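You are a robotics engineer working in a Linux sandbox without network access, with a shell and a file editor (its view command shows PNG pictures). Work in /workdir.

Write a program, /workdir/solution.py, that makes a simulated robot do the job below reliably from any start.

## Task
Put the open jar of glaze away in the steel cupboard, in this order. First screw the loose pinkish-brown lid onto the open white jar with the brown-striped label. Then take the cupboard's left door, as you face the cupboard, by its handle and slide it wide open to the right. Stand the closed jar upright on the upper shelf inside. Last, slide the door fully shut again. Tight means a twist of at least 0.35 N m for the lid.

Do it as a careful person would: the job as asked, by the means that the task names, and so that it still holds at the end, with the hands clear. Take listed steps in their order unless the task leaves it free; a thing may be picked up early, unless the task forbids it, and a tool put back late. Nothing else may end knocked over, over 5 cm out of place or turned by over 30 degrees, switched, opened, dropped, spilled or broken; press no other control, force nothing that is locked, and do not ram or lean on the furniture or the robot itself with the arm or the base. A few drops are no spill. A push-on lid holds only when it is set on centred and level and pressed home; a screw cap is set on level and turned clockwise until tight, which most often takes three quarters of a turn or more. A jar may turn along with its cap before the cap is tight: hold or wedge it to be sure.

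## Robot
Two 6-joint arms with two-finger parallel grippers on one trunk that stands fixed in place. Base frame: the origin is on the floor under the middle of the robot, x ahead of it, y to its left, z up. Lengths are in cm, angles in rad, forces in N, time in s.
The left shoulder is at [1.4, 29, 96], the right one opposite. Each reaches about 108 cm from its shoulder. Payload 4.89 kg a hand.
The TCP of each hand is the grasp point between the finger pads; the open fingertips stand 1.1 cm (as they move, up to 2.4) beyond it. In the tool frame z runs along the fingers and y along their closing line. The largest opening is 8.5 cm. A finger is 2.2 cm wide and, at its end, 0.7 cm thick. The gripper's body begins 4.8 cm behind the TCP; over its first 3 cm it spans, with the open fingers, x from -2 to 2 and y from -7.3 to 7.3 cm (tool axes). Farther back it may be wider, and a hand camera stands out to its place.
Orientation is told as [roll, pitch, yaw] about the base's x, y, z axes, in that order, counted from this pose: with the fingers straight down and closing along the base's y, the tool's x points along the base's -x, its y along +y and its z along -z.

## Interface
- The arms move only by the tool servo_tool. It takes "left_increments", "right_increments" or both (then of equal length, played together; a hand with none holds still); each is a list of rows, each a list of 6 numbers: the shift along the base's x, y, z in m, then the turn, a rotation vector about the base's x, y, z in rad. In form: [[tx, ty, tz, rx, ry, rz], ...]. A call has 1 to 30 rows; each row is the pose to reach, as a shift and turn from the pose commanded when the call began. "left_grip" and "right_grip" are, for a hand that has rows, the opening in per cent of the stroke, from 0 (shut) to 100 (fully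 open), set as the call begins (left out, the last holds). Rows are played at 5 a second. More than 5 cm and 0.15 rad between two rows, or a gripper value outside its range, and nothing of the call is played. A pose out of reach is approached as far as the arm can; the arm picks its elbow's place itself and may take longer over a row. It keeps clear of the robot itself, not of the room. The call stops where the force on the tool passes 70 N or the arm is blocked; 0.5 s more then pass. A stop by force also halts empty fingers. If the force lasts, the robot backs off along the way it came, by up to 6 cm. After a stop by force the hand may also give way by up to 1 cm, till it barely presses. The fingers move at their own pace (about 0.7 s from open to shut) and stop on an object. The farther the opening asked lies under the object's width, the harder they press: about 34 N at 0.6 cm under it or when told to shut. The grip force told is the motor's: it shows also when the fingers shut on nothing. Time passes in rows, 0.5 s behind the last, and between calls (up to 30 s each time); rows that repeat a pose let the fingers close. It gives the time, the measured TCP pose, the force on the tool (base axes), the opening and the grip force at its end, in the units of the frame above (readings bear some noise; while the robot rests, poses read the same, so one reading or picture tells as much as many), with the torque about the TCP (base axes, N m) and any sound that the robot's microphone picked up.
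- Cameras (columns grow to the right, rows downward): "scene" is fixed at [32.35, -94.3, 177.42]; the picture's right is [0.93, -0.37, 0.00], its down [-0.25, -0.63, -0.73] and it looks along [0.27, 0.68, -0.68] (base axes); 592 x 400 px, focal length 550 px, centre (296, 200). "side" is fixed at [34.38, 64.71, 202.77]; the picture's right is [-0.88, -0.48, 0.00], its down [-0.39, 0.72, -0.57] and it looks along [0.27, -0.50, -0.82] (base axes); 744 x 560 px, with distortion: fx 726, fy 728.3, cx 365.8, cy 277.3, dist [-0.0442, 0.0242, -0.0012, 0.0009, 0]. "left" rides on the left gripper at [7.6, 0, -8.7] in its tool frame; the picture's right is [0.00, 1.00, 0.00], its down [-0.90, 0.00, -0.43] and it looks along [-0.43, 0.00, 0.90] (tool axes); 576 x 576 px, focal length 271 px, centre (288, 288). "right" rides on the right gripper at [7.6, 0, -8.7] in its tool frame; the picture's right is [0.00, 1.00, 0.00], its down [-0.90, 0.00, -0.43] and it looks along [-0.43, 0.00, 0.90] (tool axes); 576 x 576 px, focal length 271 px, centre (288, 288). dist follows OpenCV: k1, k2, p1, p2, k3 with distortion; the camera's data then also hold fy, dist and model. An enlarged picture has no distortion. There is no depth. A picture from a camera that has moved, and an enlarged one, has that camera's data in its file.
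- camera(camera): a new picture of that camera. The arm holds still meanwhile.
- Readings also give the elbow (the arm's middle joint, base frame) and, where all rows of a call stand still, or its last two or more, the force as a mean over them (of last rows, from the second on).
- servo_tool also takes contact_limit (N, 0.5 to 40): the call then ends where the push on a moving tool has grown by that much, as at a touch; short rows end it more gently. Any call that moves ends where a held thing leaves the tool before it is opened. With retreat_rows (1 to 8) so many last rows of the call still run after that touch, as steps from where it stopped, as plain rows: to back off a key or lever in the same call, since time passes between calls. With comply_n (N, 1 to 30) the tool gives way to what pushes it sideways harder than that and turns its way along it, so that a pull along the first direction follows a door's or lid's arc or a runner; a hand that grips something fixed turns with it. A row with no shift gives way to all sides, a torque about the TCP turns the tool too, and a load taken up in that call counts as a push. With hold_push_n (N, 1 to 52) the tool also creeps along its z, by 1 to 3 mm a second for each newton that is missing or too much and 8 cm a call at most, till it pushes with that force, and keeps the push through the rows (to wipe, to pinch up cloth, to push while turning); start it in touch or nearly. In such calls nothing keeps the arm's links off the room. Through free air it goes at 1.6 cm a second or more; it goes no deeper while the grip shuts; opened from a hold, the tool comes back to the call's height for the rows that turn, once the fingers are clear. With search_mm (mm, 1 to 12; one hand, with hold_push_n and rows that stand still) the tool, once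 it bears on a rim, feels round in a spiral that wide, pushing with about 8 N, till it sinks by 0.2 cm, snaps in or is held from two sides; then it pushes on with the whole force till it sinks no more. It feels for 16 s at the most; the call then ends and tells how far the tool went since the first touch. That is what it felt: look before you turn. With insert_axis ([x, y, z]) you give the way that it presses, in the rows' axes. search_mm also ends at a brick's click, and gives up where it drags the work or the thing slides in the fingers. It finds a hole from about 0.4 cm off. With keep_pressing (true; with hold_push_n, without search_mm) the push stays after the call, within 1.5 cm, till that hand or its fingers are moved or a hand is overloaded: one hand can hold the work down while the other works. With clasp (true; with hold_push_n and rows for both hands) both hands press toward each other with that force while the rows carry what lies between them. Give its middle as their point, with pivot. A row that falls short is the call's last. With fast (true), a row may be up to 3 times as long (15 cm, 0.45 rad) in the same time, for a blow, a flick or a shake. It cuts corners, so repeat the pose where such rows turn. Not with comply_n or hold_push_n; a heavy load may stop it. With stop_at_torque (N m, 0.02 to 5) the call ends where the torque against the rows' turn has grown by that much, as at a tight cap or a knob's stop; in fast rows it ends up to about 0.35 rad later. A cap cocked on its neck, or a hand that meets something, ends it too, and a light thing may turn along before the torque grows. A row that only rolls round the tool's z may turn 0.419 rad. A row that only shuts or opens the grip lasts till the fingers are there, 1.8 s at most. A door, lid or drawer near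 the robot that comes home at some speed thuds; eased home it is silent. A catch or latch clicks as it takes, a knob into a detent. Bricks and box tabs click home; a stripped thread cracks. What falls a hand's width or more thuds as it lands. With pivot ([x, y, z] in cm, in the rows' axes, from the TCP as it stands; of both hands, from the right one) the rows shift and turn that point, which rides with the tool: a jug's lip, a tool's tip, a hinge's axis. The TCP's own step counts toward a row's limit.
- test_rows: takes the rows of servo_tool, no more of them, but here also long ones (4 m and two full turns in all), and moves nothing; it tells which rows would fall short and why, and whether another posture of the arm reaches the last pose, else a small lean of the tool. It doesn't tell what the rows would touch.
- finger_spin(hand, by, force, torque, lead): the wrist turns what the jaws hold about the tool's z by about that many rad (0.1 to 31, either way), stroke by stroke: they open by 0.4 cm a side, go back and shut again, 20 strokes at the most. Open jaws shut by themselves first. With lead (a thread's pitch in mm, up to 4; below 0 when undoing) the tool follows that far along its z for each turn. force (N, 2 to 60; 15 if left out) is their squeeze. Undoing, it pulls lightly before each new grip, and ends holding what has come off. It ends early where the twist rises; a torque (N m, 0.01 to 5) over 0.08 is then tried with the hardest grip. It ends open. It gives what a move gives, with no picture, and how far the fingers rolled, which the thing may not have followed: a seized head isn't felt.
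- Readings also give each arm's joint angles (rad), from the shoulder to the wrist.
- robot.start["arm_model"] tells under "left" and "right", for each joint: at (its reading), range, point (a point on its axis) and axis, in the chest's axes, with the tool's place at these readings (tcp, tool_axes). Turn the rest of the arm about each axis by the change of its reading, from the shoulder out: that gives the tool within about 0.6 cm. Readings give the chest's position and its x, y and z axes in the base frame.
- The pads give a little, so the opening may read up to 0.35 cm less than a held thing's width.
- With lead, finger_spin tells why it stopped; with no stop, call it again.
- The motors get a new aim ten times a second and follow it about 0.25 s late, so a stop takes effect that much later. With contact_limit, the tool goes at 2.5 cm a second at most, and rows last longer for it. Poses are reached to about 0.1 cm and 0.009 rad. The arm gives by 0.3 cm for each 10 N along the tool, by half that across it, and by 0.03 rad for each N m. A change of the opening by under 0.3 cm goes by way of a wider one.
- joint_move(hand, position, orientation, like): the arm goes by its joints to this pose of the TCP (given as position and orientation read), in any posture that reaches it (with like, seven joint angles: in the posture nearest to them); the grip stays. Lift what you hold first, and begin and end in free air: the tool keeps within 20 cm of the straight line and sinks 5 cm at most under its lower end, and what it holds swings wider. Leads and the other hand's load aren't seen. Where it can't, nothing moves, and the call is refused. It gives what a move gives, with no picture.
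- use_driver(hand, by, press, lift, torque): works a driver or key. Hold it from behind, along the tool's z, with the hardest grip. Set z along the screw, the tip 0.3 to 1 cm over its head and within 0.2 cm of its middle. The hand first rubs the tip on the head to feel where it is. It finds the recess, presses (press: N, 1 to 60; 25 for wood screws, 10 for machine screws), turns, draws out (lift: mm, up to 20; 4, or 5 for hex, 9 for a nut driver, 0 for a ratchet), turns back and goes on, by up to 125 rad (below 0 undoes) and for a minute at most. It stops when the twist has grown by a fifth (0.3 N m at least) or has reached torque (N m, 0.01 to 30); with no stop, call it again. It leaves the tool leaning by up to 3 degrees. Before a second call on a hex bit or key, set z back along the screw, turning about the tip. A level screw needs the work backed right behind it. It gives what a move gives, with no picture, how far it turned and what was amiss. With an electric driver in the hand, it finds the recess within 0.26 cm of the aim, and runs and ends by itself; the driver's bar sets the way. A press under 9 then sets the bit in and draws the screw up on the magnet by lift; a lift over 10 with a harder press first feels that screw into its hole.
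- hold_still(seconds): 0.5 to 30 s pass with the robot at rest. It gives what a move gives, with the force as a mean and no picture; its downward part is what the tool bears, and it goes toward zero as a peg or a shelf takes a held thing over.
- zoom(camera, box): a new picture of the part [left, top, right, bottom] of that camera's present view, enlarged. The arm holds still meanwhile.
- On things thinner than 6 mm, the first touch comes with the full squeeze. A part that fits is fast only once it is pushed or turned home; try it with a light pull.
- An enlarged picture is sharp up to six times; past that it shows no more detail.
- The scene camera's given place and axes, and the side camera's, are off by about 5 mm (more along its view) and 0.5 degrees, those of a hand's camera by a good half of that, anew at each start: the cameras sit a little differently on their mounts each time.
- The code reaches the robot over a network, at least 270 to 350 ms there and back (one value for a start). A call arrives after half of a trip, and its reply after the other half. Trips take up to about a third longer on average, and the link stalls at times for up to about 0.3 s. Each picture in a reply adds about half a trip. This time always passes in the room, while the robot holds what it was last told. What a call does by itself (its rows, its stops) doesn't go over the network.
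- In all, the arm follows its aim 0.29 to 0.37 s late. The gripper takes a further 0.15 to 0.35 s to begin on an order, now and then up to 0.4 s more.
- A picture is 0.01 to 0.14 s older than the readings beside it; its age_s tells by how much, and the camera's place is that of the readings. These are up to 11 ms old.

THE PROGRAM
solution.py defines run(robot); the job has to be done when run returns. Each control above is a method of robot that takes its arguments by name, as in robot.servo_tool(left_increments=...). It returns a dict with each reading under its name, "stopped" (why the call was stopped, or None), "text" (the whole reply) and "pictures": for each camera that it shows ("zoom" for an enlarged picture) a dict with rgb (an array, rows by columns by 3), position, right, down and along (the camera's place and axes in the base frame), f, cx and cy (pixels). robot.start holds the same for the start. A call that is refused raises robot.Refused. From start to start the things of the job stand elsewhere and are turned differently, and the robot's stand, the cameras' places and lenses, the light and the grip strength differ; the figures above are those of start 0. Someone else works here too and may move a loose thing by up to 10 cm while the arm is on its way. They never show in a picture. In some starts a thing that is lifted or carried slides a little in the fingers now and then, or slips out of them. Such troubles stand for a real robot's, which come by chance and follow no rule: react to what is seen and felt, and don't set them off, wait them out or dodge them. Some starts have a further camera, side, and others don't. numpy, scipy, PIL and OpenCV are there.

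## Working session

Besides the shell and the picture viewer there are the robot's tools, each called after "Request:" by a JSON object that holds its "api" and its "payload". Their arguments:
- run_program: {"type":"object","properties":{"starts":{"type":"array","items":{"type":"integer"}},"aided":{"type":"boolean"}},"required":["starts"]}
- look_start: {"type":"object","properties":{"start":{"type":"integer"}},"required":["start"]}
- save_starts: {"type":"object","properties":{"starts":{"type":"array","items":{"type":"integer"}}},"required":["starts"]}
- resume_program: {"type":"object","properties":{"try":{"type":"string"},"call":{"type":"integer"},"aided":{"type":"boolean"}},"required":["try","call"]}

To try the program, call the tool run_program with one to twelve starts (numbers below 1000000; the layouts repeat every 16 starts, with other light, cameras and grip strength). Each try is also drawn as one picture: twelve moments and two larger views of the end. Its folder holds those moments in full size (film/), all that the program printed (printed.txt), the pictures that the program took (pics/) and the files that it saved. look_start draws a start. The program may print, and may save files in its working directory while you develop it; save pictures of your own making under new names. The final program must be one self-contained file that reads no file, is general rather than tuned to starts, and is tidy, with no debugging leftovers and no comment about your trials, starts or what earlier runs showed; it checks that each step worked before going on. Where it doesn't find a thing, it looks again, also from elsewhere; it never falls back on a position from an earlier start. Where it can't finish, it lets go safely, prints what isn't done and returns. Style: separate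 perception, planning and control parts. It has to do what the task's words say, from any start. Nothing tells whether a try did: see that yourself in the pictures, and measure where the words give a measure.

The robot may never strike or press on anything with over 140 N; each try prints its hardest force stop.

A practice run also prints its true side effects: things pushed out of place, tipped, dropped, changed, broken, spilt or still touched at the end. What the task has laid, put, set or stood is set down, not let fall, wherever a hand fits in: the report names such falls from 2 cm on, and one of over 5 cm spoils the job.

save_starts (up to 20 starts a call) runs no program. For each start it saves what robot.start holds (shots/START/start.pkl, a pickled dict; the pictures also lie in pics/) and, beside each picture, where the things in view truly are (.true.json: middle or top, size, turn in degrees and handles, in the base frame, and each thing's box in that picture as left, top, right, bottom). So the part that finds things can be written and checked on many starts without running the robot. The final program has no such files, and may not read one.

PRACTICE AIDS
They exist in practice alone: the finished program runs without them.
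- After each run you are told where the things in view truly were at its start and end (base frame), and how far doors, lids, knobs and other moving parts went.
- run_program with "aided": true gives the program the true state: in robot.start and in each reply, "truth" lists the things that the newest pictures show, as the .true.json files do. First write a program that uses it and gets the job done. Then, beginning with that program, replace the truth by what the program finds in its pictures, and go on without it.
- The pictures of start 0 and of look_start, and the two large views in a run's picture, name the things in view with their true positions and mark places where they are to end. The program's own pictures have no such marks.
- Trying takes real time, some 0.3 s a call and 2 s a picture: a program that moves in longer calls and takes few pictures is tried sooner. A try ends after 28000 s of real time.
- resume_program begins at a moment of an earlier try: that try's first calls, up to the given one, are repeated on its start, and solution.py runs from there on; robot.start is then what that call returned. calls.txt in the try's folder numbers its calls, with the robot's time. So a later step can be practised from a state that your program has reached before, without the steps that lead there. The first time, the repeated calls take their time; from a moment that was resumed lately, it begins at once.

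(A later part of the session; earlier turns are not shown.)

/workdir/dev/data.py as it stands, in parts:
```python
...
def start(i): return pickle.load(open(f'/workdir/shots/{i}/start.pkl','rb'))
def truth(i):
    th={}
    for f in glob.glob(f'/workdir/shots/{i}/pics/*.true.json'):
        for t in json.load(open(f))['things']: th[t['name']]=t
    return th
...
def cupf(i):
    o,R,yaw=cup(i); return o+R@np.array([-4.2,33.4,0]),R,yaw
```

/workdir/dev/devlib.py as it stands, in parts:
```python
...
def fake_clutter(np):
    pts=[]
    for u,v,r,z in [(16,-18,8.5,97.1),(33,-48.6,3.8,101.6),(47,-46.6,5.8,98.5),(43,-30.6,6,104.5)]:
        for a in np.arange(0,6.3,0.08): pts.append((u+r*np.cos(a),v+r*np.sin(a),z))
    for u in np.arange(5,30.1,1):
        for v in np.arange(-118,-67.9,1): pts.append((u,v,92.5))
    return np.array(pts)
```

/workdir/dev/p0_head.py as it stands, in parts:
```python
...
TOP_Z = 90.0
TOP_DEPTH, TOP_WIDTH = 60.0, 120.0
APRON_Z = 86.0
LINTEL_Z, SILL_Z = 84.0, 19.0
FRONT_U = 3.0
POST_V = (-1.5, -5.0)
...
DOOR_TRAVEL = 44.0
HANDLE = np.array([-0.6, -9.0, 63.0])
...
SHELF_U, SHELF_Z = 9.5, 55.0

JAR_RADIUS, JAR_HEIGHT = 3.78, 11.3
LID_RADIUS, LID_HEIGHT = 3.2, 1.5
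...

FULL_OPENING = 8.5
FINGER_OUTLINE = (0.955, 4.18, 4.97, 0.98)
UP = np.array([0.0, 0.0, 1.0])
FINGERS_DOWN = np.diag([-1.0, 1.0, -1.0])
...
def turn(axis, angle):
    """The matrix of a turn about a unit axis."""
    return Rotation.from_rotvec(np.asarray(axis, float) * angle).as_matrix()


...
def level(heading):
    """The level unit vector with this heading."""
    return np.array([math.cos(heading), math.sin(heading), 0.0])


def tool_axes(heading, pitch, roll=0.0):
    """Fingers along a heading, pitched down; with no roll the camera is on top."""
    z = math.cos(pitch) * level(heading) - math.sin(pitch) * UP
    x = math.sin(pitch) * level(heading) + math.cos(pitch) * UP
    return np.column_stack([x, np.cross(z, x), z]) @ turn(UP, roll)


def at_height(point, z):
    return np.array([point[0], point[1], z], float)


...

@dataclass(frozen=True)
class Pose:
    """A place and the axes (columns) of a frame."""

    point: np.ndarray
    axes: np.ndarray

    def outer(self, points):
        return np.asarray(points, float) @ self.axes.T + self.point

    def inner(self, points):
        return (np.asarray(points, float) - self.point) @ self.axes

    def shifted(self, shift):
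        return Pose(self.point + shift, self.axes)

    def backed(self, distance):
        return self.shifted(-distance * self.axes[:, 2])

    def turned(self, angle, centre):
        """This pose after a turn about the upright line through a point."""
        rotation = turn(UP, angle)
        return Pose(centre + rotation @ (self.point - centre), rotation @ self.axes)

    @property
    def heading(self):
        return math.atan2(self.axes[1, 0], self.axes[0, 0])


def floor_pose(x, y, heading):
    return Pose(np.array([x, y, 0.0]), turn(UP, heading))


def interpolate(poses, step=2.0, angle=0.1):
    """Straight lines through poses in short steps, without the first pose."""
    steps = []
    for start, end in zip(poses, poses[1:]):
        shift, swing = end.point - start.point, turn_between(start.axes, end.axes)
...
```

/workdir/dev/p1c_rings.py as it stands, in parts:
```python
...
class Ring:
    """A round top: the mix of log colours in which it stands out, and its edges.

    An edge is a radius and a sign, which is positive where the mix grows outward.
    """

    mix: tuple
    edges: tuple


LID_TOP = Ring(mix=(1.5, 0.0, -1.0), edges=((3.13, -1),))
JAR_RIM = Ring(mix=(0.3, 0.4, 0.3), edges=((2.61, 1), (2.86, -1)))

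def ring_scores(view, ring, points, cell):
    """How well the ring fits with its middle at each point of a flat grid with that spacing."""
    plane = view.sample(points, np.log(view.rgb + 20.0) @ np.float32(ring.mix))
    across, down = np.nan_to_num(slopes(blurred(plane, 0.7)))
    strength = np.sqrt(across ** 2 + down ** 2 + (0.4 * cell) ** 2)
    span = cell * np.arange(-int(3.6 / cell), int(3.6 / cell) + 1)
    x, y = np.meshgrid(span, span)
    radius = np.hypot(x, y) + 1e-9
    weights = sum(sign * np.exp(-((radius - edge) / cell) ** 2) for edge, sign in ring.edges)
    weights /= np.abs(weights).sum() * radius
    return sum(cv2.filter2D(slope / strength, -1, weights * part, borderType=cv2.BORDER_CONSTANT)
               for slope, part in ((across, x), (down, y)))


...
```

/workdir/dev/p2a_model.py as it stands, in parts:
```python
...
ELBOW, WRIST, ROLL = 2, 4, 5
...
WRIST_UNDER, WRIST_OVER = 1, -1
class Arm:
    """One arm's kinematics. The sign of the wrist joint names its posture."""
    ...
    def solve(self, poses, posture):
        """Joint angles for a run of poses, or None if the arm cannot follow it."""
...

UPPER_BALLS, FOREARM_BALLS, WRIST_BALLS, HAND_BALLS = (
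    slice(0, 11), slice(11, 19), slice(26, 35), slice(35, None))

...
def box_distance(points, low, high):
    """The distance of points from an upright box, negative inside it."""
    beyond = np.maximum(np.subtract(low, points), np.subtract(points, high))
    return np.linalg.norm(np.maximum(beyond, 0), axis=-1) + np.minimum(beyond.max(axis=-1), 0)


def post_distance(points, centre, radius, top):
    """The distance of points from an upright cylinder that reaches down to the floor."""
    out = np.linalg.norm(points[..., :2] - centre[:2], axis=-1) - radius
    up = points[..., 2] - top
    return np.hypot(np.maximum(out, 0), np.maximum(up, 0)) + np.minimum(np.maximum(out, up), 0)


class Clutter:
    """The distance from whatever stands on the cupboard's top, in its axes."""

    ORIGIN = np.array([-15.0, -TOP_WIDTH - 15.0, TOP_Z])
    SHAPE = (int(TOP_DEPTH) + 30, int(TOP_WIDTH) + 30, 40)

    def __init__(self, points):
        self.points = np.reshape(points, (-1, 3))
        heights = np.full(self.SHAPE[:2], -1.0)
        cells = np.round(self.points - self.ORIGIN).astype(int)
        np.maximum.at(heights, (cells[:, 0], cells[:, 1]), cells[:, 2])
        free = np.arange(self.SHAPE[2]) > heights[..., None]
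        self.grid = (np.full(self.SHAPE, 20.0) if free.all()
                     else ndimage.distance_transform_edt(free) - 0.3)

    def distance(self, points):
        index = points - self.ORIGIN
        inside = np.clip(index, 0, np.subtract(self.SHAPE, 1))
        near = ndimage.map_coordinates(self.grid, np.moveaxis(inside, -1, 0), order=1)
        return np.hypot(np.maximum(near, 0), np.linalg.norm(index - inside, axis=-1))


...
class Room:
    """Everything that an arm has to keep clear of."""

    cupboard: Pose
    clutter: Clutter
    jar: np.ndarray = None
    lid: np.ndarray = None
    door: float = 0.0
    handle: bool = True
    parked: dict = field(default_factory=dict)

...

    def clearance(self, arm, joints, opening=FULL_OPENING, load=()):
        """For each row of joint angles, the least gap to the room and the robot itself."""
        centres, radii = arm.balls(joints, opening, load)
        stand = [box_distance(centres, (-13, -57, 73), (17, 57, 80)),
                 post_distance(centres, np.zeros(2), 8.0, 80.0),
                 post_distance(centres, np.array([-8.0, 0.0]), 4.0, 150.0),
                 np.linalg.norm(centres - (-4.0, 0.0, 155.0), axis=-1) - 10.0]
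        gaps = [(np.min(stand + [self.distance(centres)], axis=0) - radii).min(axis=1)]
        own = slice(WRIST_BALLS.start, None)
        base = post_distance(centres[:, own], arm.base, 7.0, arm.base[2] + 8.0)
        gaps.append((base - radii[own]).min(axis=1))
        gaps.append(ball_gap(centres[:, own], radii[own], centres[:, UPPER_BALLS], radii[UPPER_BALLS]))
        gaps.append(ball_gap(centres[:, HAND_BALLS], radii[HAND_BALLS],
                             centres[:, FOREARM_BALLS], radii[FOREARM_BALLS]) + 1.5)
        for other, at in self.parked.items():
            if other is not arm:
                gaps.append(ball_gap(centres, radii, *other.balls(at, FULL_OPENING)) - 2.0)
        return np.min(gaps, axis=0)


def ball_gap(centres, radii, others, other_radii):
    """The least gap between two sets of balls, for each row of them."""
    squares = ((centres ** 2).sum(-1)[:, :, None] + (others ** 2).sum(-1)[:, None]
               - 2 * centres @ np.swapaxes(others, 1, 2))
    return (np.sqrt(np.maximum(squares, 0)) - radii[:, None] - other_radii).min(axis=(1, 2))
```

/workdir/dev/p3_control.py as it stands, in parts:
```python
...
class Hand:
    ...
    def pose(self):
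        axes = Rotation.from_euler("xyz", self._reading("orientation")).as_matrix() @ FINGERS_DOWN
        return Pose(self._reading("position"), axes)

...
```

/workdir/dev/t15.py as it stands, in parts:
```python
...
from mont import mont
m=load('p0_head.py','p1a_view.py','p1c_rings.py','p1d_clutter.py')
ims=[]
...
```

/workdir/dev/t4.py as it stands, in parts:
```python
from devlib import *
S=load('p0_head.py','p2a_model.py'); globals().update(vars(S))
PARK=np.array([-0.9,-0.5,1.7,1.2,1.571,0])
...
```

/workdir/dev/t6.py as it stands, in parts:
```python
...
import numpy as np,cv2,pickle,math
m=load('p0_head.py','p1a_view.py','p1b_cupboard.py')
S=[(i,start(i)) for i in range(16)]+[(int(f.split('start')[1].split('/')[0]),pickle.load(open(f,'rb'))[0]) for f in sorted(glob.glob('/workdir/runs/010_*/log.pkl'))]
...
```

```bash
cd /workdir/dev; python3 - <<'E'
s=open('p2a_model.py').read()
a=s.index('@dataclass(frozen=True)\nclass Room'); b=s.index('    def clearance(')
s=s[:a]+'''@dataclass(frozen=True)
class Room:
    """Everything that an arm has to keep clear of.

    Steps that come close to the top or to the handle on purpose leave them out.
    """

    cupboard: Pose
    clutter: Clutter
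    things: tuple = ()
    door: float = 0.0
    parked: tuple = ()
    top_z: float = TOP_Z
    handle: bool = True

    def without(self, thing):
        return replace(self, things=tuple(other for other in self.things if other.name != thing.name))

    def distance(self, points):
        """The distance of base-frame points from the furniture and the things on it."""
        local = self.cupboard.inner(points)
        left, right = POST_V[0], -TOP_WIDTH - POST_V[0]
        boxes = [((0, -TOP_WIDTH, APRON_Z), (TOP_DEPTH, 0, self.top_z)),
                 ((FRONT_U - 1, right, LINTEL_Z), (TOP_DEPTH, left, APRON_Z)),
                 ((FRONT_U, POST_V[1], 0), (TOP_DEPTH, left, APRON_Z)),
                 ((FRONT_U, right, 0), (TOP_DEPTH, POST_V[1] - self.door, APRON_Z)),
                 ((FRONT_U, right, 0), (TOP_DEPTH, left, SHELF_Z)),
                 ((-300, -300, 0), (TOP_DEPTH, -TOP_WIDTH - 35, TOP_Z + 10))]
        bars = [-TOP_WIDTH - HANDLE[1]] + [HANDLE[1] - self.door] * self.handle
        boxes += [((HANDLE[0] - 0.7, v - 1, HANDLE[2] - 7), (FRONT_U, v + 1, HANDLE[2] + 7))
                  for v in bars]
        gaps = [box_distance(local, *box) for box in boxes]
        gaps += [self.clutter.distance(local), TOP_DEPTH - local[..., 0], 55.0 - local[..., 1]]
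        gaps += [post_distance(points, thing.foot, thing.radius, thing.top[2]) for thing in self.things]
        return np.min(gaps, axis=0)

'''+s[b:]
s=s.replace('''        for other, at in self.parked.items():
            if other is not arm:
                gaps.append(ball_gap(centres, radii, *other.balls(at, FULL_OPENING)) - 2.0)
''','''        if self.parked:
            gaps.append(ball_gap(centres, radii, *self.parked) - 2.0)
''')
open('p2a_model.py','w').write(s)
s=open('p1c_rings.py').read()
a=s.index('LID_TOP = '); b=s.index('def ring_scores')
s=s[:a]+'''LID_TOP = Ring(mix=(1.5, 0.0, -1.0), edges=((3.13, -1),), least_score=0.66)
JAR_RIM = Ring(mix=(0.3, 0.4, 0.3), edges=((2.61, 1), (2.86, -1)), least_score=0.35)


@dataclass(frozen=True)
class Thing:
    """An upright round thing, known by the ring on its top."""

    name: str
    ring: Ring
    radius: float
    height: float
    foot: np.ndarray = None

    @property
    def top(self):
        return self.foot + self.height * UP

    def at(self, foot):
        return replace(self, foot=foot)


LID = Thing("lid", LID_TOP, 3.22, 1.5)
OPEN_JAR = Thing("jar", JAR_RIM, 3.78, 11.3)
CLOSED_JAR = Thing("jar", LID_TOP, 3.78, 11.62)


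'''+s[b:]
s=s.replace("    edges: tuple\n","    edges: tuple\n    least_score: float\n")
open('p1c_rings.py','w').write(s)
s=open('p0_head.py').read()
a=s.index('JAR_RADIUS, JAR'); b=s.index('FULL_OPENING = ')
s=s[:a]+s[b:]
open('p0_head.py','w').write(s)
E
cat > p2c_plans.py <<'E'


CARRY_Z = 107.0
LID_OPENING, HANDLE_OPENING = 7.85, 4.0
LID_GRIP_Z, JAR_GRIP_Z = 2.05, 6.0
SCREW_STROKE = 5.4
SHELF_DEPTH = SHELF_U + 7.0


@dataclass(frozen=True)
class Plan:
    """The key poses of a step: the way in ends at the grip, and the way on carries the thing."""

    way_in: list
    way_on: list
    way_out: list = ()
    opening: float = FULL_OPENING
    posture: int = WRIST_UNDER
    joints: np.ndarray = None
    score: float = 0.0


def held_balls(thing, grip):
    """Balls in tool axes that cover a thing that is taken with the tool at that pose."""
    radius = min(1.3, thing.height / 2)
    heights = np.linspace(radius, thing.height - radius, math.ceil(thing.height / 4))
    centres = [thing.foot + z * UP + (thing.radius - radius) * level(angle)
               for z in heights for angle in np.arange(8) * math.tau / 8]
    return [(*centre, radius) for centre in grip.inner(centres)]


def carried(grip, thing, foot, swing=0.0):
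    """The tool's pose when it has brought a thing's foot to a place and swung it round."""
    return grip.turned(swing, thing.foot).shifted(foot - thing.foot)


def turning(pose, angle, centre):
    """Poses along a turn about the upright line through a point."""
    return [pose.turned(share, centre) for share in np.linspace(0, angle, 2 + int(abs(angle)))]


def best_plan(plans):
    return max(filter(None, plans), key=lambda plan: plan.score, default=None)


class Planner:
    """Picks, for one arm, the clearest of many ways to do each step."""

    LEAST_GAP, AMPLE_GAP = 0.6, 3.0

    def __init__(self, arm, room):
        self.arm, self.room = arm, room

    def lid_pick(self, lid):
        """Take the lid from straight above and lift it."""
        home = at_height(self.arm.base - lid.foot, 0.0)
        room = replace(self.room.without(lid), top_z=TOP_Z - self.AMPLE_GAP)
        plans = []
        for heading, inward in itertools.product(np.arange(16) * math.tau / 16, (0.0, 4.0, 8.0)):
            grip = Pose(lid.foot + LID_GRIP_Z * UP, turn(UP, heading) @ FINGERS_DOWN)
            entry = Pose(at_height(lid.foot, CARRY_Z) + inward * home / np.linalg.norm(home), grip.axes)
            plan = Plan([entry, grip.backed(3.5), grip], [grip.backed(3.5), entry], opening=LID_OPENING)
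            plans.append(self._rated(plan, room, lid, 0.05 * inward + 0.1 * math.cos(heading)))
        return best_plan(plans)

    def screwing(self, jar):
        """Come in over the jar with the wrist wound back for a whole stroke."""
        plans = []
        for heading in np.arange(36) * math.tau / 36:
            grip = Pose(jar.top + (LID_GRIP_Z - 1.0) * UP, turn(UP, heading) @ FINGERS_DOWN)
            entry = Pose(at_height(jar.foot, CARRY_Z) - 4.0 * grip.axes[:, 0], grip.axes)
            stroke = turning(grip, -SCREW_STROKE, jar.foot)
            plan = Plan([entry, grip.backed(3.0), grip], stroke + [stroke[-1].backed(4.0)], opening=LID_OPENING)
            plans.append(self._rated(plan, self.room.without(jar), least_elbow=0.5))
        return best_plan(plans)

    def fetching(self, thing, foot):
        """Bring a thing to another place on the top, barely lifted."""
        room = replace(self.room.without(thing), top_z=TOP_Z - self.AMPLE_GAP)
        plans = []
        for plan, cost in self._grips(thing):
            grip = plan.way_in[-1]
            there = carried(grip, thing, foot)
            way_out = [carried(pose, thing, foot) for pose in plan.way_in[-2::-1]]
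            way_on = [grip.shifted(UP), there.shifted(UP), there]
            plans.append(self._rated(replace(plan, way_on=way_on, way_out=way_out), room, thing, cost))
        return best_plan(plans)

    def shelving(self, jar):
        """Carry the jar off the top, down before the open door and onto the shelf."""
        cupboard = self.room.cupboard
        room = replace(self.room.without(jar), door=DOOR_TRAVEL)
        picks = []
        for plan, cost in self._side_grips(jar):
            grip = plan.way_in[-1]
            lifted = grip.shifted(3.0 * UP)
            back = (cupboard.inner(jar.foot)[0] + 6.5) / (grip.axes[:, 2] @ cupboard.axes[:, 0])
            way_on = [lifted, lifted.shifted(at_height(-back * grip.axes[:, 2], 0.0))]
            picks.append(self._rated(replace(plan, way_on=way_on), room, jar, cost))
        picks = sorted(filter(None, picks), key=lambda plan: -plan.score)
        plans = []
        for pick, slant, v in itertools.product(picks[:6], (0.0, -0.3, 0.3, -0.55, 0.55), (-27, -21, -33)):
            grip = pick.way_in[-1]
            swing = math.remainder(cupboard.heading + slant - grip.heading, math.tau)
            foot = cupboard.outer((SHELF_DEPTH, v, SHELF_Z))
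            before = foot - (SHELF_DEPTH + 6.5) * level(cupboard.heading + slant / 2) / math.cos(slant / 2)
            feet = [at_height(before, TOP_Z + 3.0), at_height(before, LINTEL_Z - 15.0),
                    foot + 3.5 * UP + 0.6 * (before - foot), foot + 3.5 * UP, foot]
            way_on = pick.way_on + [carried(grip, jar, place, swing) for place in feet]
            out = way_on[-1].backed(7.5)
            way_out = [out, out.shifted(0.6 * (before - foot))]
            cost = self.AMPLE_GAP - pick.score + 0.5 * abs(slant) + 0.02 * abs(v + 27)
            plans.append(self._rated(replace(pick, way_on=way_on, way_out=way_out), room, jar, cost))
        return best_plan(plans)

    def sliding(self, travel):
        """Take the door by its handle and slide it till it stands that far open."""
        cupboard = self.room.cupboard
        room = replace(self.room, door=0.0, handle=False)
        plans = []
        for slant, pitch, back in itertools.product((0.0, -0.2, 0.2, -0.4, 0.4), (0.15, 0.35, 0.55), (8.0, 5.0)):
            axes = tool_axes(cupboard.heading + slant, pitch)
            grip, end = (Pose(cupboard.outer(HANDLE - (0, door, 0)), axes).backed(0.5)
                         for door in (self.room.door, travel))
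            plan = Plan([grip.backed(back), grip], [end], [end.backed(back)], HANDLE_OPENING, WRIST_OVER)
            plans.append(self._rated(plan, room, cost=0.5 * abs(slant) + 0.5 * pitch - 0.05 * back))
        return best_plan(plans)

    def _grips(self, thing):
        if thing.name == "jar":
            yield from self._side_grips(thing)
        outward = math.atan2(*(thing.foot - self.arm.base)[1::-1])
        for slant, lean, roll in itertools.product((0.0, -0.5, 0.5, -1.0, 1.0), (0.1, 0.3, 0.5, 0.7), (0.0, math.pi)):
            if thing.name == "lid" or lean < 0.2:
                grip = Pose(thing.top + 0.3 * UP, tool_axes(outward + slant, math.pi / 2 - lean, roll))
                grip = grip.backed(0.25 + 0.7 * lean)
                entry = grip.backed(max(6.0, (CARRY_Z - grip.point[2]) / math.cos(lean)))
                yield Plan([entry, grip.backed(4.0), grip], [], opening=LID_OPENING), 0.5 + lean

    def _side_grips(self, jar):
        for slant, pitch in itertools.product(np.linspace(-0.9, 0.9, 13), (0.2, 0.35)):
            heading = self.room.cupboard.heading + slant
            grip = Pose(jar.foot + JAR_GRIP_Z * UP - 0.4 * level(heading), tool_axes(heading, pitch))
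            entry = Pose(at_height(grip.backed(15.0).point, CARRY_Z + 2.0), grip.axes)
            yield Plan([entry, grip.backed(7.0), grip], [], posture=WRIST_OVER), 0.5 * abs(slant)

    def _rated(self, plan, room, thing=None, cost=0.0, least_elbow=0.0):
        """The plan with its first joint angles and its score, or None if it cannot be followed."""
        ways = [plan.way_in, plan.way_in[-1:] + plan.way_on, plan.way_on[-1:] + list(plan.way_out)]
        runs = [way[:1] + interpolate(way, 2.0, 0.15) for way in ways]
        joints = self.arm.solve(sum(runs, []), plan.posture)
        if joints is None or joints[:, ELBOW].min() < least_elbow:
            return None
        parts = np.split(joints, np.cumsum([len(run) for run in runs[:2]]))
        load = held_balls(thing, plan.way_in[-1]) if thing else ()
        gap = min(room.clearance(self.arm, part, plan.opening, balls).min()
                  for part, balls in zip(parts, ((), load, ())))
        strain = sum(max(0.0, 0.8 - np.abs(joints[:, joint]).min()) for joint in (ELBOW, WRIST))
        score = min(gap, self.AMPLE_GAP) - 2.0 * strain - cost
        return replace(plan, joints=joints[0], score=score) if gap >= self.LEAST_GAP else None
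E
cat > t17.py <<'E'
from logs import *
m=load('p0_head.py','p1a_view.py','p1c_rings.py','p2a_model.py','p2b_route.py','p2c_plans.py')
PTS={i%16:pickle.load(open(f'/tmp/pts{i}.pkl','rb')) for i in (16,19,20,27,28,29,33,34,38,46,47,56)}
def setup(i):
    s=start(i); o,R,yaw=cupf(i); cb=m.Pose(o,R); jar=m.OPEN_JAR.at(m.at_height(truth(i)['glaze jar']['centre'],90)); lid=m.LID.at(cb.outer([17,-57,90]))
    P=PTS.get(i); 
    if P is None: P=fake_clutter(np)
    P=P[(np.linalg.norm(P[:,:2]-cb.inner(jar.foot)[:2],axis=1)>5.8)&(np.linalg.norm(P[:,:2]-cb.inner(lid.foot)[:2],axis=1)>4.7)]
    w='left' if i==2 else 'right'; arm=m.Arm(w,s); oth=m.Arm('right' if i==2 else 'left',s)
    return arm,m.Room(cb,m.Clutter(P),(jar,lid),parked=oth.balls(m.REST,8.5)),jar,lid
if __name__=='__main__':
  for i in range(16):
    arm,room,jar,lid=setup(i); cb=room.cupboard; pl=m.Planner(arm,room); out=[]
    def d(p):
        if p is None: return 'None'
        g=p.way_in[-1]; e=p.way_on[-1]; return f'{p.score:.1f}(h{g.heading-cb.heading:.2f} p{math.asin(-g.axes[2,2]):.2f}'
    t=time.time()
    out.append('lid '+d(pl.lid_pick(lid))+')'); out.append('screw '+d(pl.screwing(jar))+')'); out.append('door '+d(pl.sliding(44))+')'); t1=time.time()
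    p=m.Planner(arm,room.without(lid)).shelving(m.CLOSED_JAR.at(jar.foot)); out.append('shelf '+d(p)+(f' h{p.way_on[-1].heading-cb.heading:.2f} v{cb.inner(p.way_on[-1].point)[1]:.0f})' if p else ''))
    print(i,cb.point[:2].round(),cb.inner(jar.foot)[:2].round(),round(np.linalg.norm((jar.foot-arm.base)[:2])),round(np.linalg.norm((lid.foot-arm.base)[:2])),' '.join(out),f'{t1-t:.1f} {time.time()-t1:.1f}')
E
python3 t17.py
```

```text
0 [70. 30.] [ 16. -45.] 85 82 lid 2.8(h-0.79 p1.57) screw None) door 1.8(h0.00 p0.15) shelf None 0.2 0.1
1 [80. 25.] [  5. -51.] 80 92 lid None) screw 2.7(h-0.52 p1.57) door None) shelf None 0.1 0.1
2 [21. 99.] [ 23. -37.] 74 73 lid 3.1(h-0.79 p1.57) screw 3.0(h-0.61 p1.57) door 1.8(h0.00 p0.55) shelf None 0.3 0.1
3 [80. 20.] [ 19. -47.] 94 91 lid None) screw None) door 2.1(h0.00 p0.15) shelf None 0.1 0.1
4 [75. 25.] [  6. -43.] 78 87 lid 2.2(h-0.39 p1.57) screw 3.0(h-0.52 p1.57) door 0.8(h0.00 p0.15) shelf None 0.2 0.1Traceback (most recent call last):
  File "/workdir/dev/t17.py", line 18, in <module>
    out.append('lid '+d(pl.lid_pick(lid))+')'); out.append('screw '+d(pl.screwing(jar))+')'); out.append('door '+d(pl.sliding(44))+')'); t1=time.time()
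                      ~^^^^^^^^^^^^^^^^^^
  File "/workdir/dev/t17.py", line 16, in d
    g=p.way_in[-1]; e=p.way_on[-1]; return f'{p.score:.1f}(h{g.heading-cb.heading:.2f} p{math.asin(-g.axes[2,2]):.2f}'
                                                                                         ~~~~~~~~~^^^^^^^^^^^^^^
ValueError: math domain error
```

```bash
cd /workdir/dev; python3 - <<'E'
s=open('p2a_model.py').read()
s=s.replace('''    """Everything that an arm has to keep clear of.

    Steps that come close to the top or to the handle on purpose leave them out.
    """
''','''    """Everything that an arm has to keep clear of."""
''').replace("    top_z: float = TOP_Z\n","")
a=s.index('    def distance(self, points):\n        """The distance of base'); b=s.index('        bars = ')
s=s[:a]+'''    def distance(self, points, leeway):
        """The distance of points from the room; for each, the top and shelf lie lower by its leeway."""
        local = self.cupboard.inner(points)
        left, right = POST_V[0], -TOP_WIDTH - POST_V[0]
        supports = [((0, -TOP_WIDTH, APRON_Z), (TOP_DEPTH, 0, TOP_Z)),
                    ((FRONT_U, right, 0), (TOP_DEPTH, left, SHELF_Z))]
        boxes = [((FRONT_U - 1, right, LINTEL_Z), (TOP_DEPTH, left, APRON_Z)),
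                 ((FRONT_U, POST_V[1], 0), (TOP_DEPTH, left, APRON_Z)),
                 ((FRONT_U, right, 0), (TOP_DEPTH, POST_V[1] - self.door, APRON_Z)),
                 ((-300, -300, 0), (TOP_DEPTH, -TOP_WIDTH - 35, TOP_Z + 10))]
'''+s[b:]
s=s.replace("        gaps = [box_distance(local, *box) for box in boxes]\n","        gaps = [box_distance(local, *box) for box in boxes]\n        gaps += [box_distance(local + leeway[:, None] * UP, *box) for box in supports]\n")
s=s.replace("        gaps = [(np.min(stand + [self.distance(centres)], axis=0) - radii).min(axis=1)]\n","        leeway = np.where(np.arange(len(radii)) >= FINGER_BALLS.start, 3.0, 0.0)\n        gaps = [(np.min(stand + [self.distance(centres, leeway)], axis=0) - radii).min(axis=1)]\n")
s=s.replace('''UPPER_BALLS, FOREARM_BALLS, WRIST_BALLS, HAND_BALLS = (
    slice(0, 11), slice(11, 19), slice(26, 35), slice(35, None))''','''UPPER_BALLS, FOREARM_BALLS = slice(0, 11), slice(11, 19)
WRIST_BALLS, HAND_BALLS, FINGER_BALLS = slice(26, None), slice(35, None), slice(39, None)''')
s=s.replace('''        own = slice(WRIST_BALLS.start, None)
''','''        own = WRIST_BALLS
''')
open('p2a_model.py','w').write(s)
s=open('p2c_plans.py').read()
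s=s.replace("replace(self.room.without(lid), top_z=TOP_Z - self.AMPLE_GAP)","self.room.without(lid)").replace("replace(self.room.without(thing), top_z=TOP_Z - self.AMPLE_GAP)","self.room.without(thing)")
open('p2c_plans.py','w').write(s)
E
sed -i 's/math.asin(-g.axes\[2,2\])/math.asin(min(1,-g.axes[2,2]))/' t17.py; python3 t17.py
cat > t18.py <<'E'
from t17 import *
from dataclasses import replace
for i in (1,4,7):
    arm,room,jar,lid=setup(i); cb=room.cupboard; room=replace(room,handle=False)
    for pitch in (0.0,0.15,0.35,0.55,0.75):
        row=[]
        for slant in (-0.4,-0.2,0,0.2,0.3,0.4,0.6):
            A=m.tool_axes(cb.heading+slant,pitch); g,e=(m.Pose(cb.outer(m.HANDLE-(0,d,0)),A).backed(0.5) for d in (0,44))
            q=arm.solve([g.backed(6)]+m.interpolate([g.backed(6),g,e,e.backed(6)]),-1)
            row.append('      -      ' if q is None else f'g{room.clearance(arm,q,4.0).min():4.1f} e{q[:,2].min():.1f} w{np.abs(q[:,4]).min():.1f}')
        print(i,pitch,' | '.join(row))
E
python3 t18.py
```

```text
0 [70. 30.] [ 16. -45.] 85 82 lid 2.8(h-0.79 p1.57) screw None) door 1.8(h0.00 p0.15) shelf None 0.3 0.6
1 [80. 25.] [  5. -51.] 80 92 lid None) screw 2.7(h-0.52 p1.57) door None) shelf -0.2(h-0.00 p0.20 h0.00 v-27) 0.1 0.5
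2 [21. 99.] [ 23. -37.] 74 73 lid 3.1(h-0.79 p1.57) screw 3.0(h-0.61 p1.57) door 1.8(h0.00 p0.55) shelf None 0.3 0.9
3 [80. 20.] [ 19. -47.] 94 91 lid None) screw None) door 2.1(h0.00 p0.15) shelf None 0.1 0.6
4 [75. 25.] [  6. -43.] 78 87 lid 2.2(h-0.39 p1.57) screw 3.0(h-0.52 p1.57) door 0.8(h0.00 p0.15) shelf 0.5(h-0.00 p0.20 h0.00 v-27) 0.2 0.7
5 [70. 30.] [  4. -46.] 73 82 lid 2.8(h0.39 p1.57) screw 3.0(h-0.35 p1.57) door None) shelf None 0.3 0.6
6 [70. 25.] [  8. -33.] 80 82 lid 2.9(h0.39 p1.57) screw 2.8(h-0.35 p1.57) door 2.1(h0.00 p0.15) shelf 0.5(h0.15 p0.20 h0.00 v-27) 0.3 0.7
7 [55. 25.] [ 28. -51.] 79 67 lid 3.1(h-0.39 p1.57) screw None) door 2.0(h0.00 p0.15) shelf None 0.3 0.8
8 [75. 25.] [ 11. -43.] 83 87 lid 2.2(h0.39 p1.57) screw None) door 2.0(h0.00 p0.15) shelf None 0.2 0.6
9 [70. 25.] [ 15. -38.] 84 82 lid 2.9(h0.39 p1.57) screw None) door 2.1(h0.00 p0.15) shelf None 0.3 0.7
10 [70. 25.] [  8. -40.] 77 82 lid 2.9(h0.39 p1.57) screw 3.0(h-0.35 p1.57) door 2.1(h0.00 p0.15) shelf 0.6(h-0.00 p0.20 h0.00 v-27) 0.3 0.7
11 [60. 30.] [  5. -59.] 60 73 lid 1.8(h-0.39 p1.57) screw 3.0(h-0.70 p1.57) door 1.9(h0.00 p0.15) shelf None 0.3 0.7
12 [55. 25.] [ 34. -30.] 91 67 lid 3.1(h-0.39 p1.57) screw None) door 2.0(h0.00 p0.15) shelf None 0.3 0.8
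13 [75. 30.] [  3. -55.] 74 87 lid 2.0(h0.39 p1.57) screw 3.0(h-0.52 p1.57) door None) shelf None 0.2 0.5
14 [60. 20.] [ 26. -39.] 83 71 lid 3.1(h-0.39 p1.57) screw None) door 2.1(h0.00 p0.15) shelf None 0.3 1.0
15 [75. 20.] [  5. -33.] 80 86 lid 2.3(h-0.39 p1.57) screw 2.8(h-0.35 p1.57) door None) shelf 1.1(h-0.00 p0.20 h0.00 v-27) 0.3 0.7
1 0.0       -       |       -       | g-0.1 e0.6 w1.6 | g-0.5 e0.8 w1.2 | g-0.7 e0.9 w1.1 | g-0.9 e1.0 w0.9 | g-1.1 e1.0 w0.6
1 0.15       -       |       -       | g-0.1 e0.5 w1.6 | g-0.5 e0.8 w1.2 | g-0.7 e0.9 w1.1 | g-0.9 e0.9 w0.9 | g-1.1 e1.0 w0.6
1 0.35       -       |       -       | g-0.0 e0.2 w1.6 | g-0.5 e0.6 w1.3 | g-0.7 e0.7 w1.1 | g-0.8 e0.8 w1.0 | g-1.1 e0.9 w0.7
1 0.55       -       |       -       |       -       | g-0.4 e0.3 w1.3 | g-0.6 e0.5 w1.2 | g-0.8 e0.6 w1.1 | g-1.0 e0.7 w0.9
1 0.75       -       |       -       |       -       |       -       |       -       |       -       |       -      
4 0.0       -       | g 0.2 e0.5 w1.9 | g 0.6 e0.8 w1.6 | g 0.2 e1.0 w1.2 | g-0.0 e1.1 w1.0 | g-0.2 e1.1 w0.9 | g-0.5 e1.2 w0.6
4 0.15       -       | g 0.2 e0.3 w1.9 | g 0.6 e0.7 w1.6 | g 0.2 e1.0 w1.2 | g-0.0 e1.0 w1.1 | g-0.2 e1.1 w0.9 | g-0.4 e1.2 w0.6
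4 0.35       -       |       -       | g 0.7 e0.6 w1.6 | g 0.2 e0.9 w1.3 | g 0.0 e0.9 w1.1 | g-0.1 e1.0 w1.0 | g-0.4 e1.1 w0.7
4 0.55       -       |       -       | g 0.7 e0.3 w1.6 | g 0.3 e0.7 w1.3 | g 0.1 e0.8 w1.2 | g-0.1 e0.8 w1.1 | g-0.4 e0.9 w0.8
4 0.75       -       |       -       |       -       | g-1.1 e0.3 w1.4 | g-1.2 e0.4 w1.3 | g-1.6 e0.5 w1.2 | g-2.8 e0.6 w1.0
7 0.0       -       | g 1.4 e1.1 w2.0 | g 1.8 e1.3 w1.6 | g-2.2 e1.4 w1.0 | g-3.8 e1.5 w0.8 | g-4.4 e1.6 w0.5 |       -      
7 0.15       -       | g 1.4 e0.9 w2.0 | g 1.8 e1.2 w1.6 | g-0.1 e1.4 w1.1 | g-1.4 e1.5 w0.8 | g-1.6 e1.6 w0.6 |       -      
7 0.35       -       | g 1.4 e0.8 w1.9 | g 1.8 e1.1 w1.6 | g 1.4 e1.3 w1.1 | g 1.2 e1.4 w0.9 | g 1.0 e1.5 w0.7 | g 0.7 e1.6 w0.5
7 0.55       -       | g 1.4 e0.7 w1.9 | g 1.4 e1.0 w1.6 | g 1.4 e1.2 w1.2 | g 1.2 e1.3 w1.0 | g 0.8 e1.4 w0.9 | g-0.4 e1.5 w0.7
7 0.75       -       | g-2.8 e0.6 w1.8 | g-2.9 e0.9 w1.6 | g-2.7 e1.1 w1.3 | g-2.9 e1.2 w1.2 | g-3.2 e1.3 w1.1 | g-4.3 e1.3 w0.9
```

```bash
cd /workdir/dev; python3 - <<'E'
s=open('p2a_model.py').read()
a=s.index('def post_distance'); b=s.index('class Clutter')
s=s[:a]+'''def post_distance(points, foot, radius, height):
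    """The distance of points from an upright cylinder, negative inside it."""
    out = np.linalg.norm(points[..., :2] - foot[:2], axis=-1) - radius
    up = np.abs(points[..., 2] - foot[2] - height / 2) - height / 2
    return np.hypot(np.maximum(out, 0), np.maximum(up, 0)) + np.minimum(np.maximum(out, up), 0)


'''+s[b:]
s=s.replace("thing.radius, thing.top[2])","thing.radius, thing.height)").replace("post_distance(centres, np.zeros(2), 8.0, 80.0)","post_distance(centres, (0, 0, 0), 8.0, 80.0)").replace("np.array([-8.0, 0.0]), 4.0","(-8, 0, 0), 4.0").replace("arm.base, 7.0, arm.base[2] + 8.0)","arm.base - 16.0 * UP, 7.0, 24.0)")
open('p2a_model.py','w').write(s)
E
cat > t19.py <<'E'
from t17 import *
from dataclasses import replace
import sys
i=int(sys.argv[1])
arm,room,jar,lid=setup(i); cb=room.cupboard
orig=m.Planner._rated
def dbg(self,plan,room,thing=None,cost=0.0,least_elbow=0.0):
    r=orig(self,plan,room,thing,cost,least_elbow)
    if plan.way_out and dbg.n<15:
        dbg.n+=1
        ways = [plan.way_in, plan.way_in[-1:] + plan.way_on, plan.way_on[-1:] + list(plan.way_out)]
        runs = [way[:1] + m.interpolate(way, 2.0, 0.15) for way in ways]
        q=self.arm.solve(sum(runs,[]),plan.posture)
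        if q is None: print('no ik'); return r
        load=m.held_balls(thing,plan.way_in[-1]); o=[]
        for part,run,b in zip(np.split(q,np.cumsum([len(x) for x in runs[:2]])),runs,((),load,())):
            g=room.clearance(self.arm,part,plan.opening,b); k=g.argmin(); c,rad=self.arm.balls(part[k],plan.opening,b); d=room.distance(c,np.where(np.arange(len(rad))>=39,3.,0))[0]-rad
            o.append(f'{g.min():.1f} at {cb.inner(run[k].point).round()} ball{d.argmin()} {d.min():.1f} {cb.inner(c[0,d.argmin()]).round()}')
        print(f'h{plan.way_in[-1].heading-cb.heading:.2f} {plan.way_on[-1].heading-cb.heading:.2f}',' | '.join(o))
    return r
dbg.n=0; m.Planner._rated=dbg
m.Planner(arm,room.without(lid)).shelving(m.CLOSED_JAR.at(jar.foot))
E
python3 t19.py 0
```

```text
h-0.00 0.00 3.6 at [ 16. -45.  96.] ball38 3.6 [  5. -45.  96.] | -2.6 at [ 16. -27.  64.] ball19 -2.6 [ -1. -38.  84.] | -0.3 at [ 16. -27.  61.] ball19 -0.3 [ -1. -38.  81.]
no ik
h-0.00 0.00 3.6 at [ 16. -45.  96.] ball38 3.6 [  5. -45.  96.] | -2.6 at [ 16. -33.  64.] ball21 -2.6 [  3. -46.  82.] | -1.2 at [ 16. -33.  61.] ball21 -1.2 [  3. -46.  79.]
no ik
no ik
h-0.00 -0.30 3.6 at [ 16. -45.  96.] ball38 3.6 [  5. -45.  96.] | -3.2 at [ 16. -33.  64.] ball19 -3.2 [  1. -37.  84.] | -0.5 at [  9. -31.  64.] ball21 -0.5 [ -0. -35.  81.]
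h-0.00 0.30 3.6 at [ 16. -45.  96.] ball38 3.6 [  5. -45.  96.] | -3.0 at [ 16. -27.  64.] ball19 -3.0 [ -1. -46.  85.] | -2.4 at [ 14. -28.  62.] ball21 -2.4 [  2. -47.  79.]
h-0.00 0.30 3.6 at [ 16. -45.  96.] ball38 3.6 [  5. -45.  96.] | -2.8 at [ 16. -21.  64.] ball19 -2.8 [ -0. -39.  84.] | -0.7 at [ 16. -21.  61.] ball19 -0.7 [ -0. -39.  81.]
h-0.00 0.30 3.6 at [ 16. -45.  96.] ball38 3.6 [  5. -45.  96.] | -3.7 at [ 16. -33.  63.] ball21 -3.7 [  2. -54.  80.] | -3.7 at [ 16. -33.  61.] ball21 -3.7 [  2. -54.  79.]
no ik
no ik
no ik
h-0.00 0.55 3.6 at [ 16. -45.  96.] ball38 3.6 [  5. -45.  96.] | -6.2 at [ 16. -27.  64.] ball21 -6.2 [  5. -53.  82.] | -6.2 at [ 16. -27.  61.] ball21 -6.2 [  5. -53.  79.]
h-0.00 0.55 3.6 at [ 16. -45.  96.] ball38 3.6 [  5. -45.  96.] | -3.8 at [ 16. -21.  64.] ball19 -3.8 [  1. -45.  85.] | -3.4 at [ 13. -23.  62.] ball21 -3.4 [  3. -48.  80.]
h-0.00 0.55 3.6 at [ 16. -45.  96.] ball38 3.6 [  5. -45.  96.] | -5.1 at [ 16. -33.  64.] ball21 -5.1 [  4. -59.  82.] | -5.1 at [ 16. -33.  61.] ball21 -5.1 [  4. -59.  79.]
```

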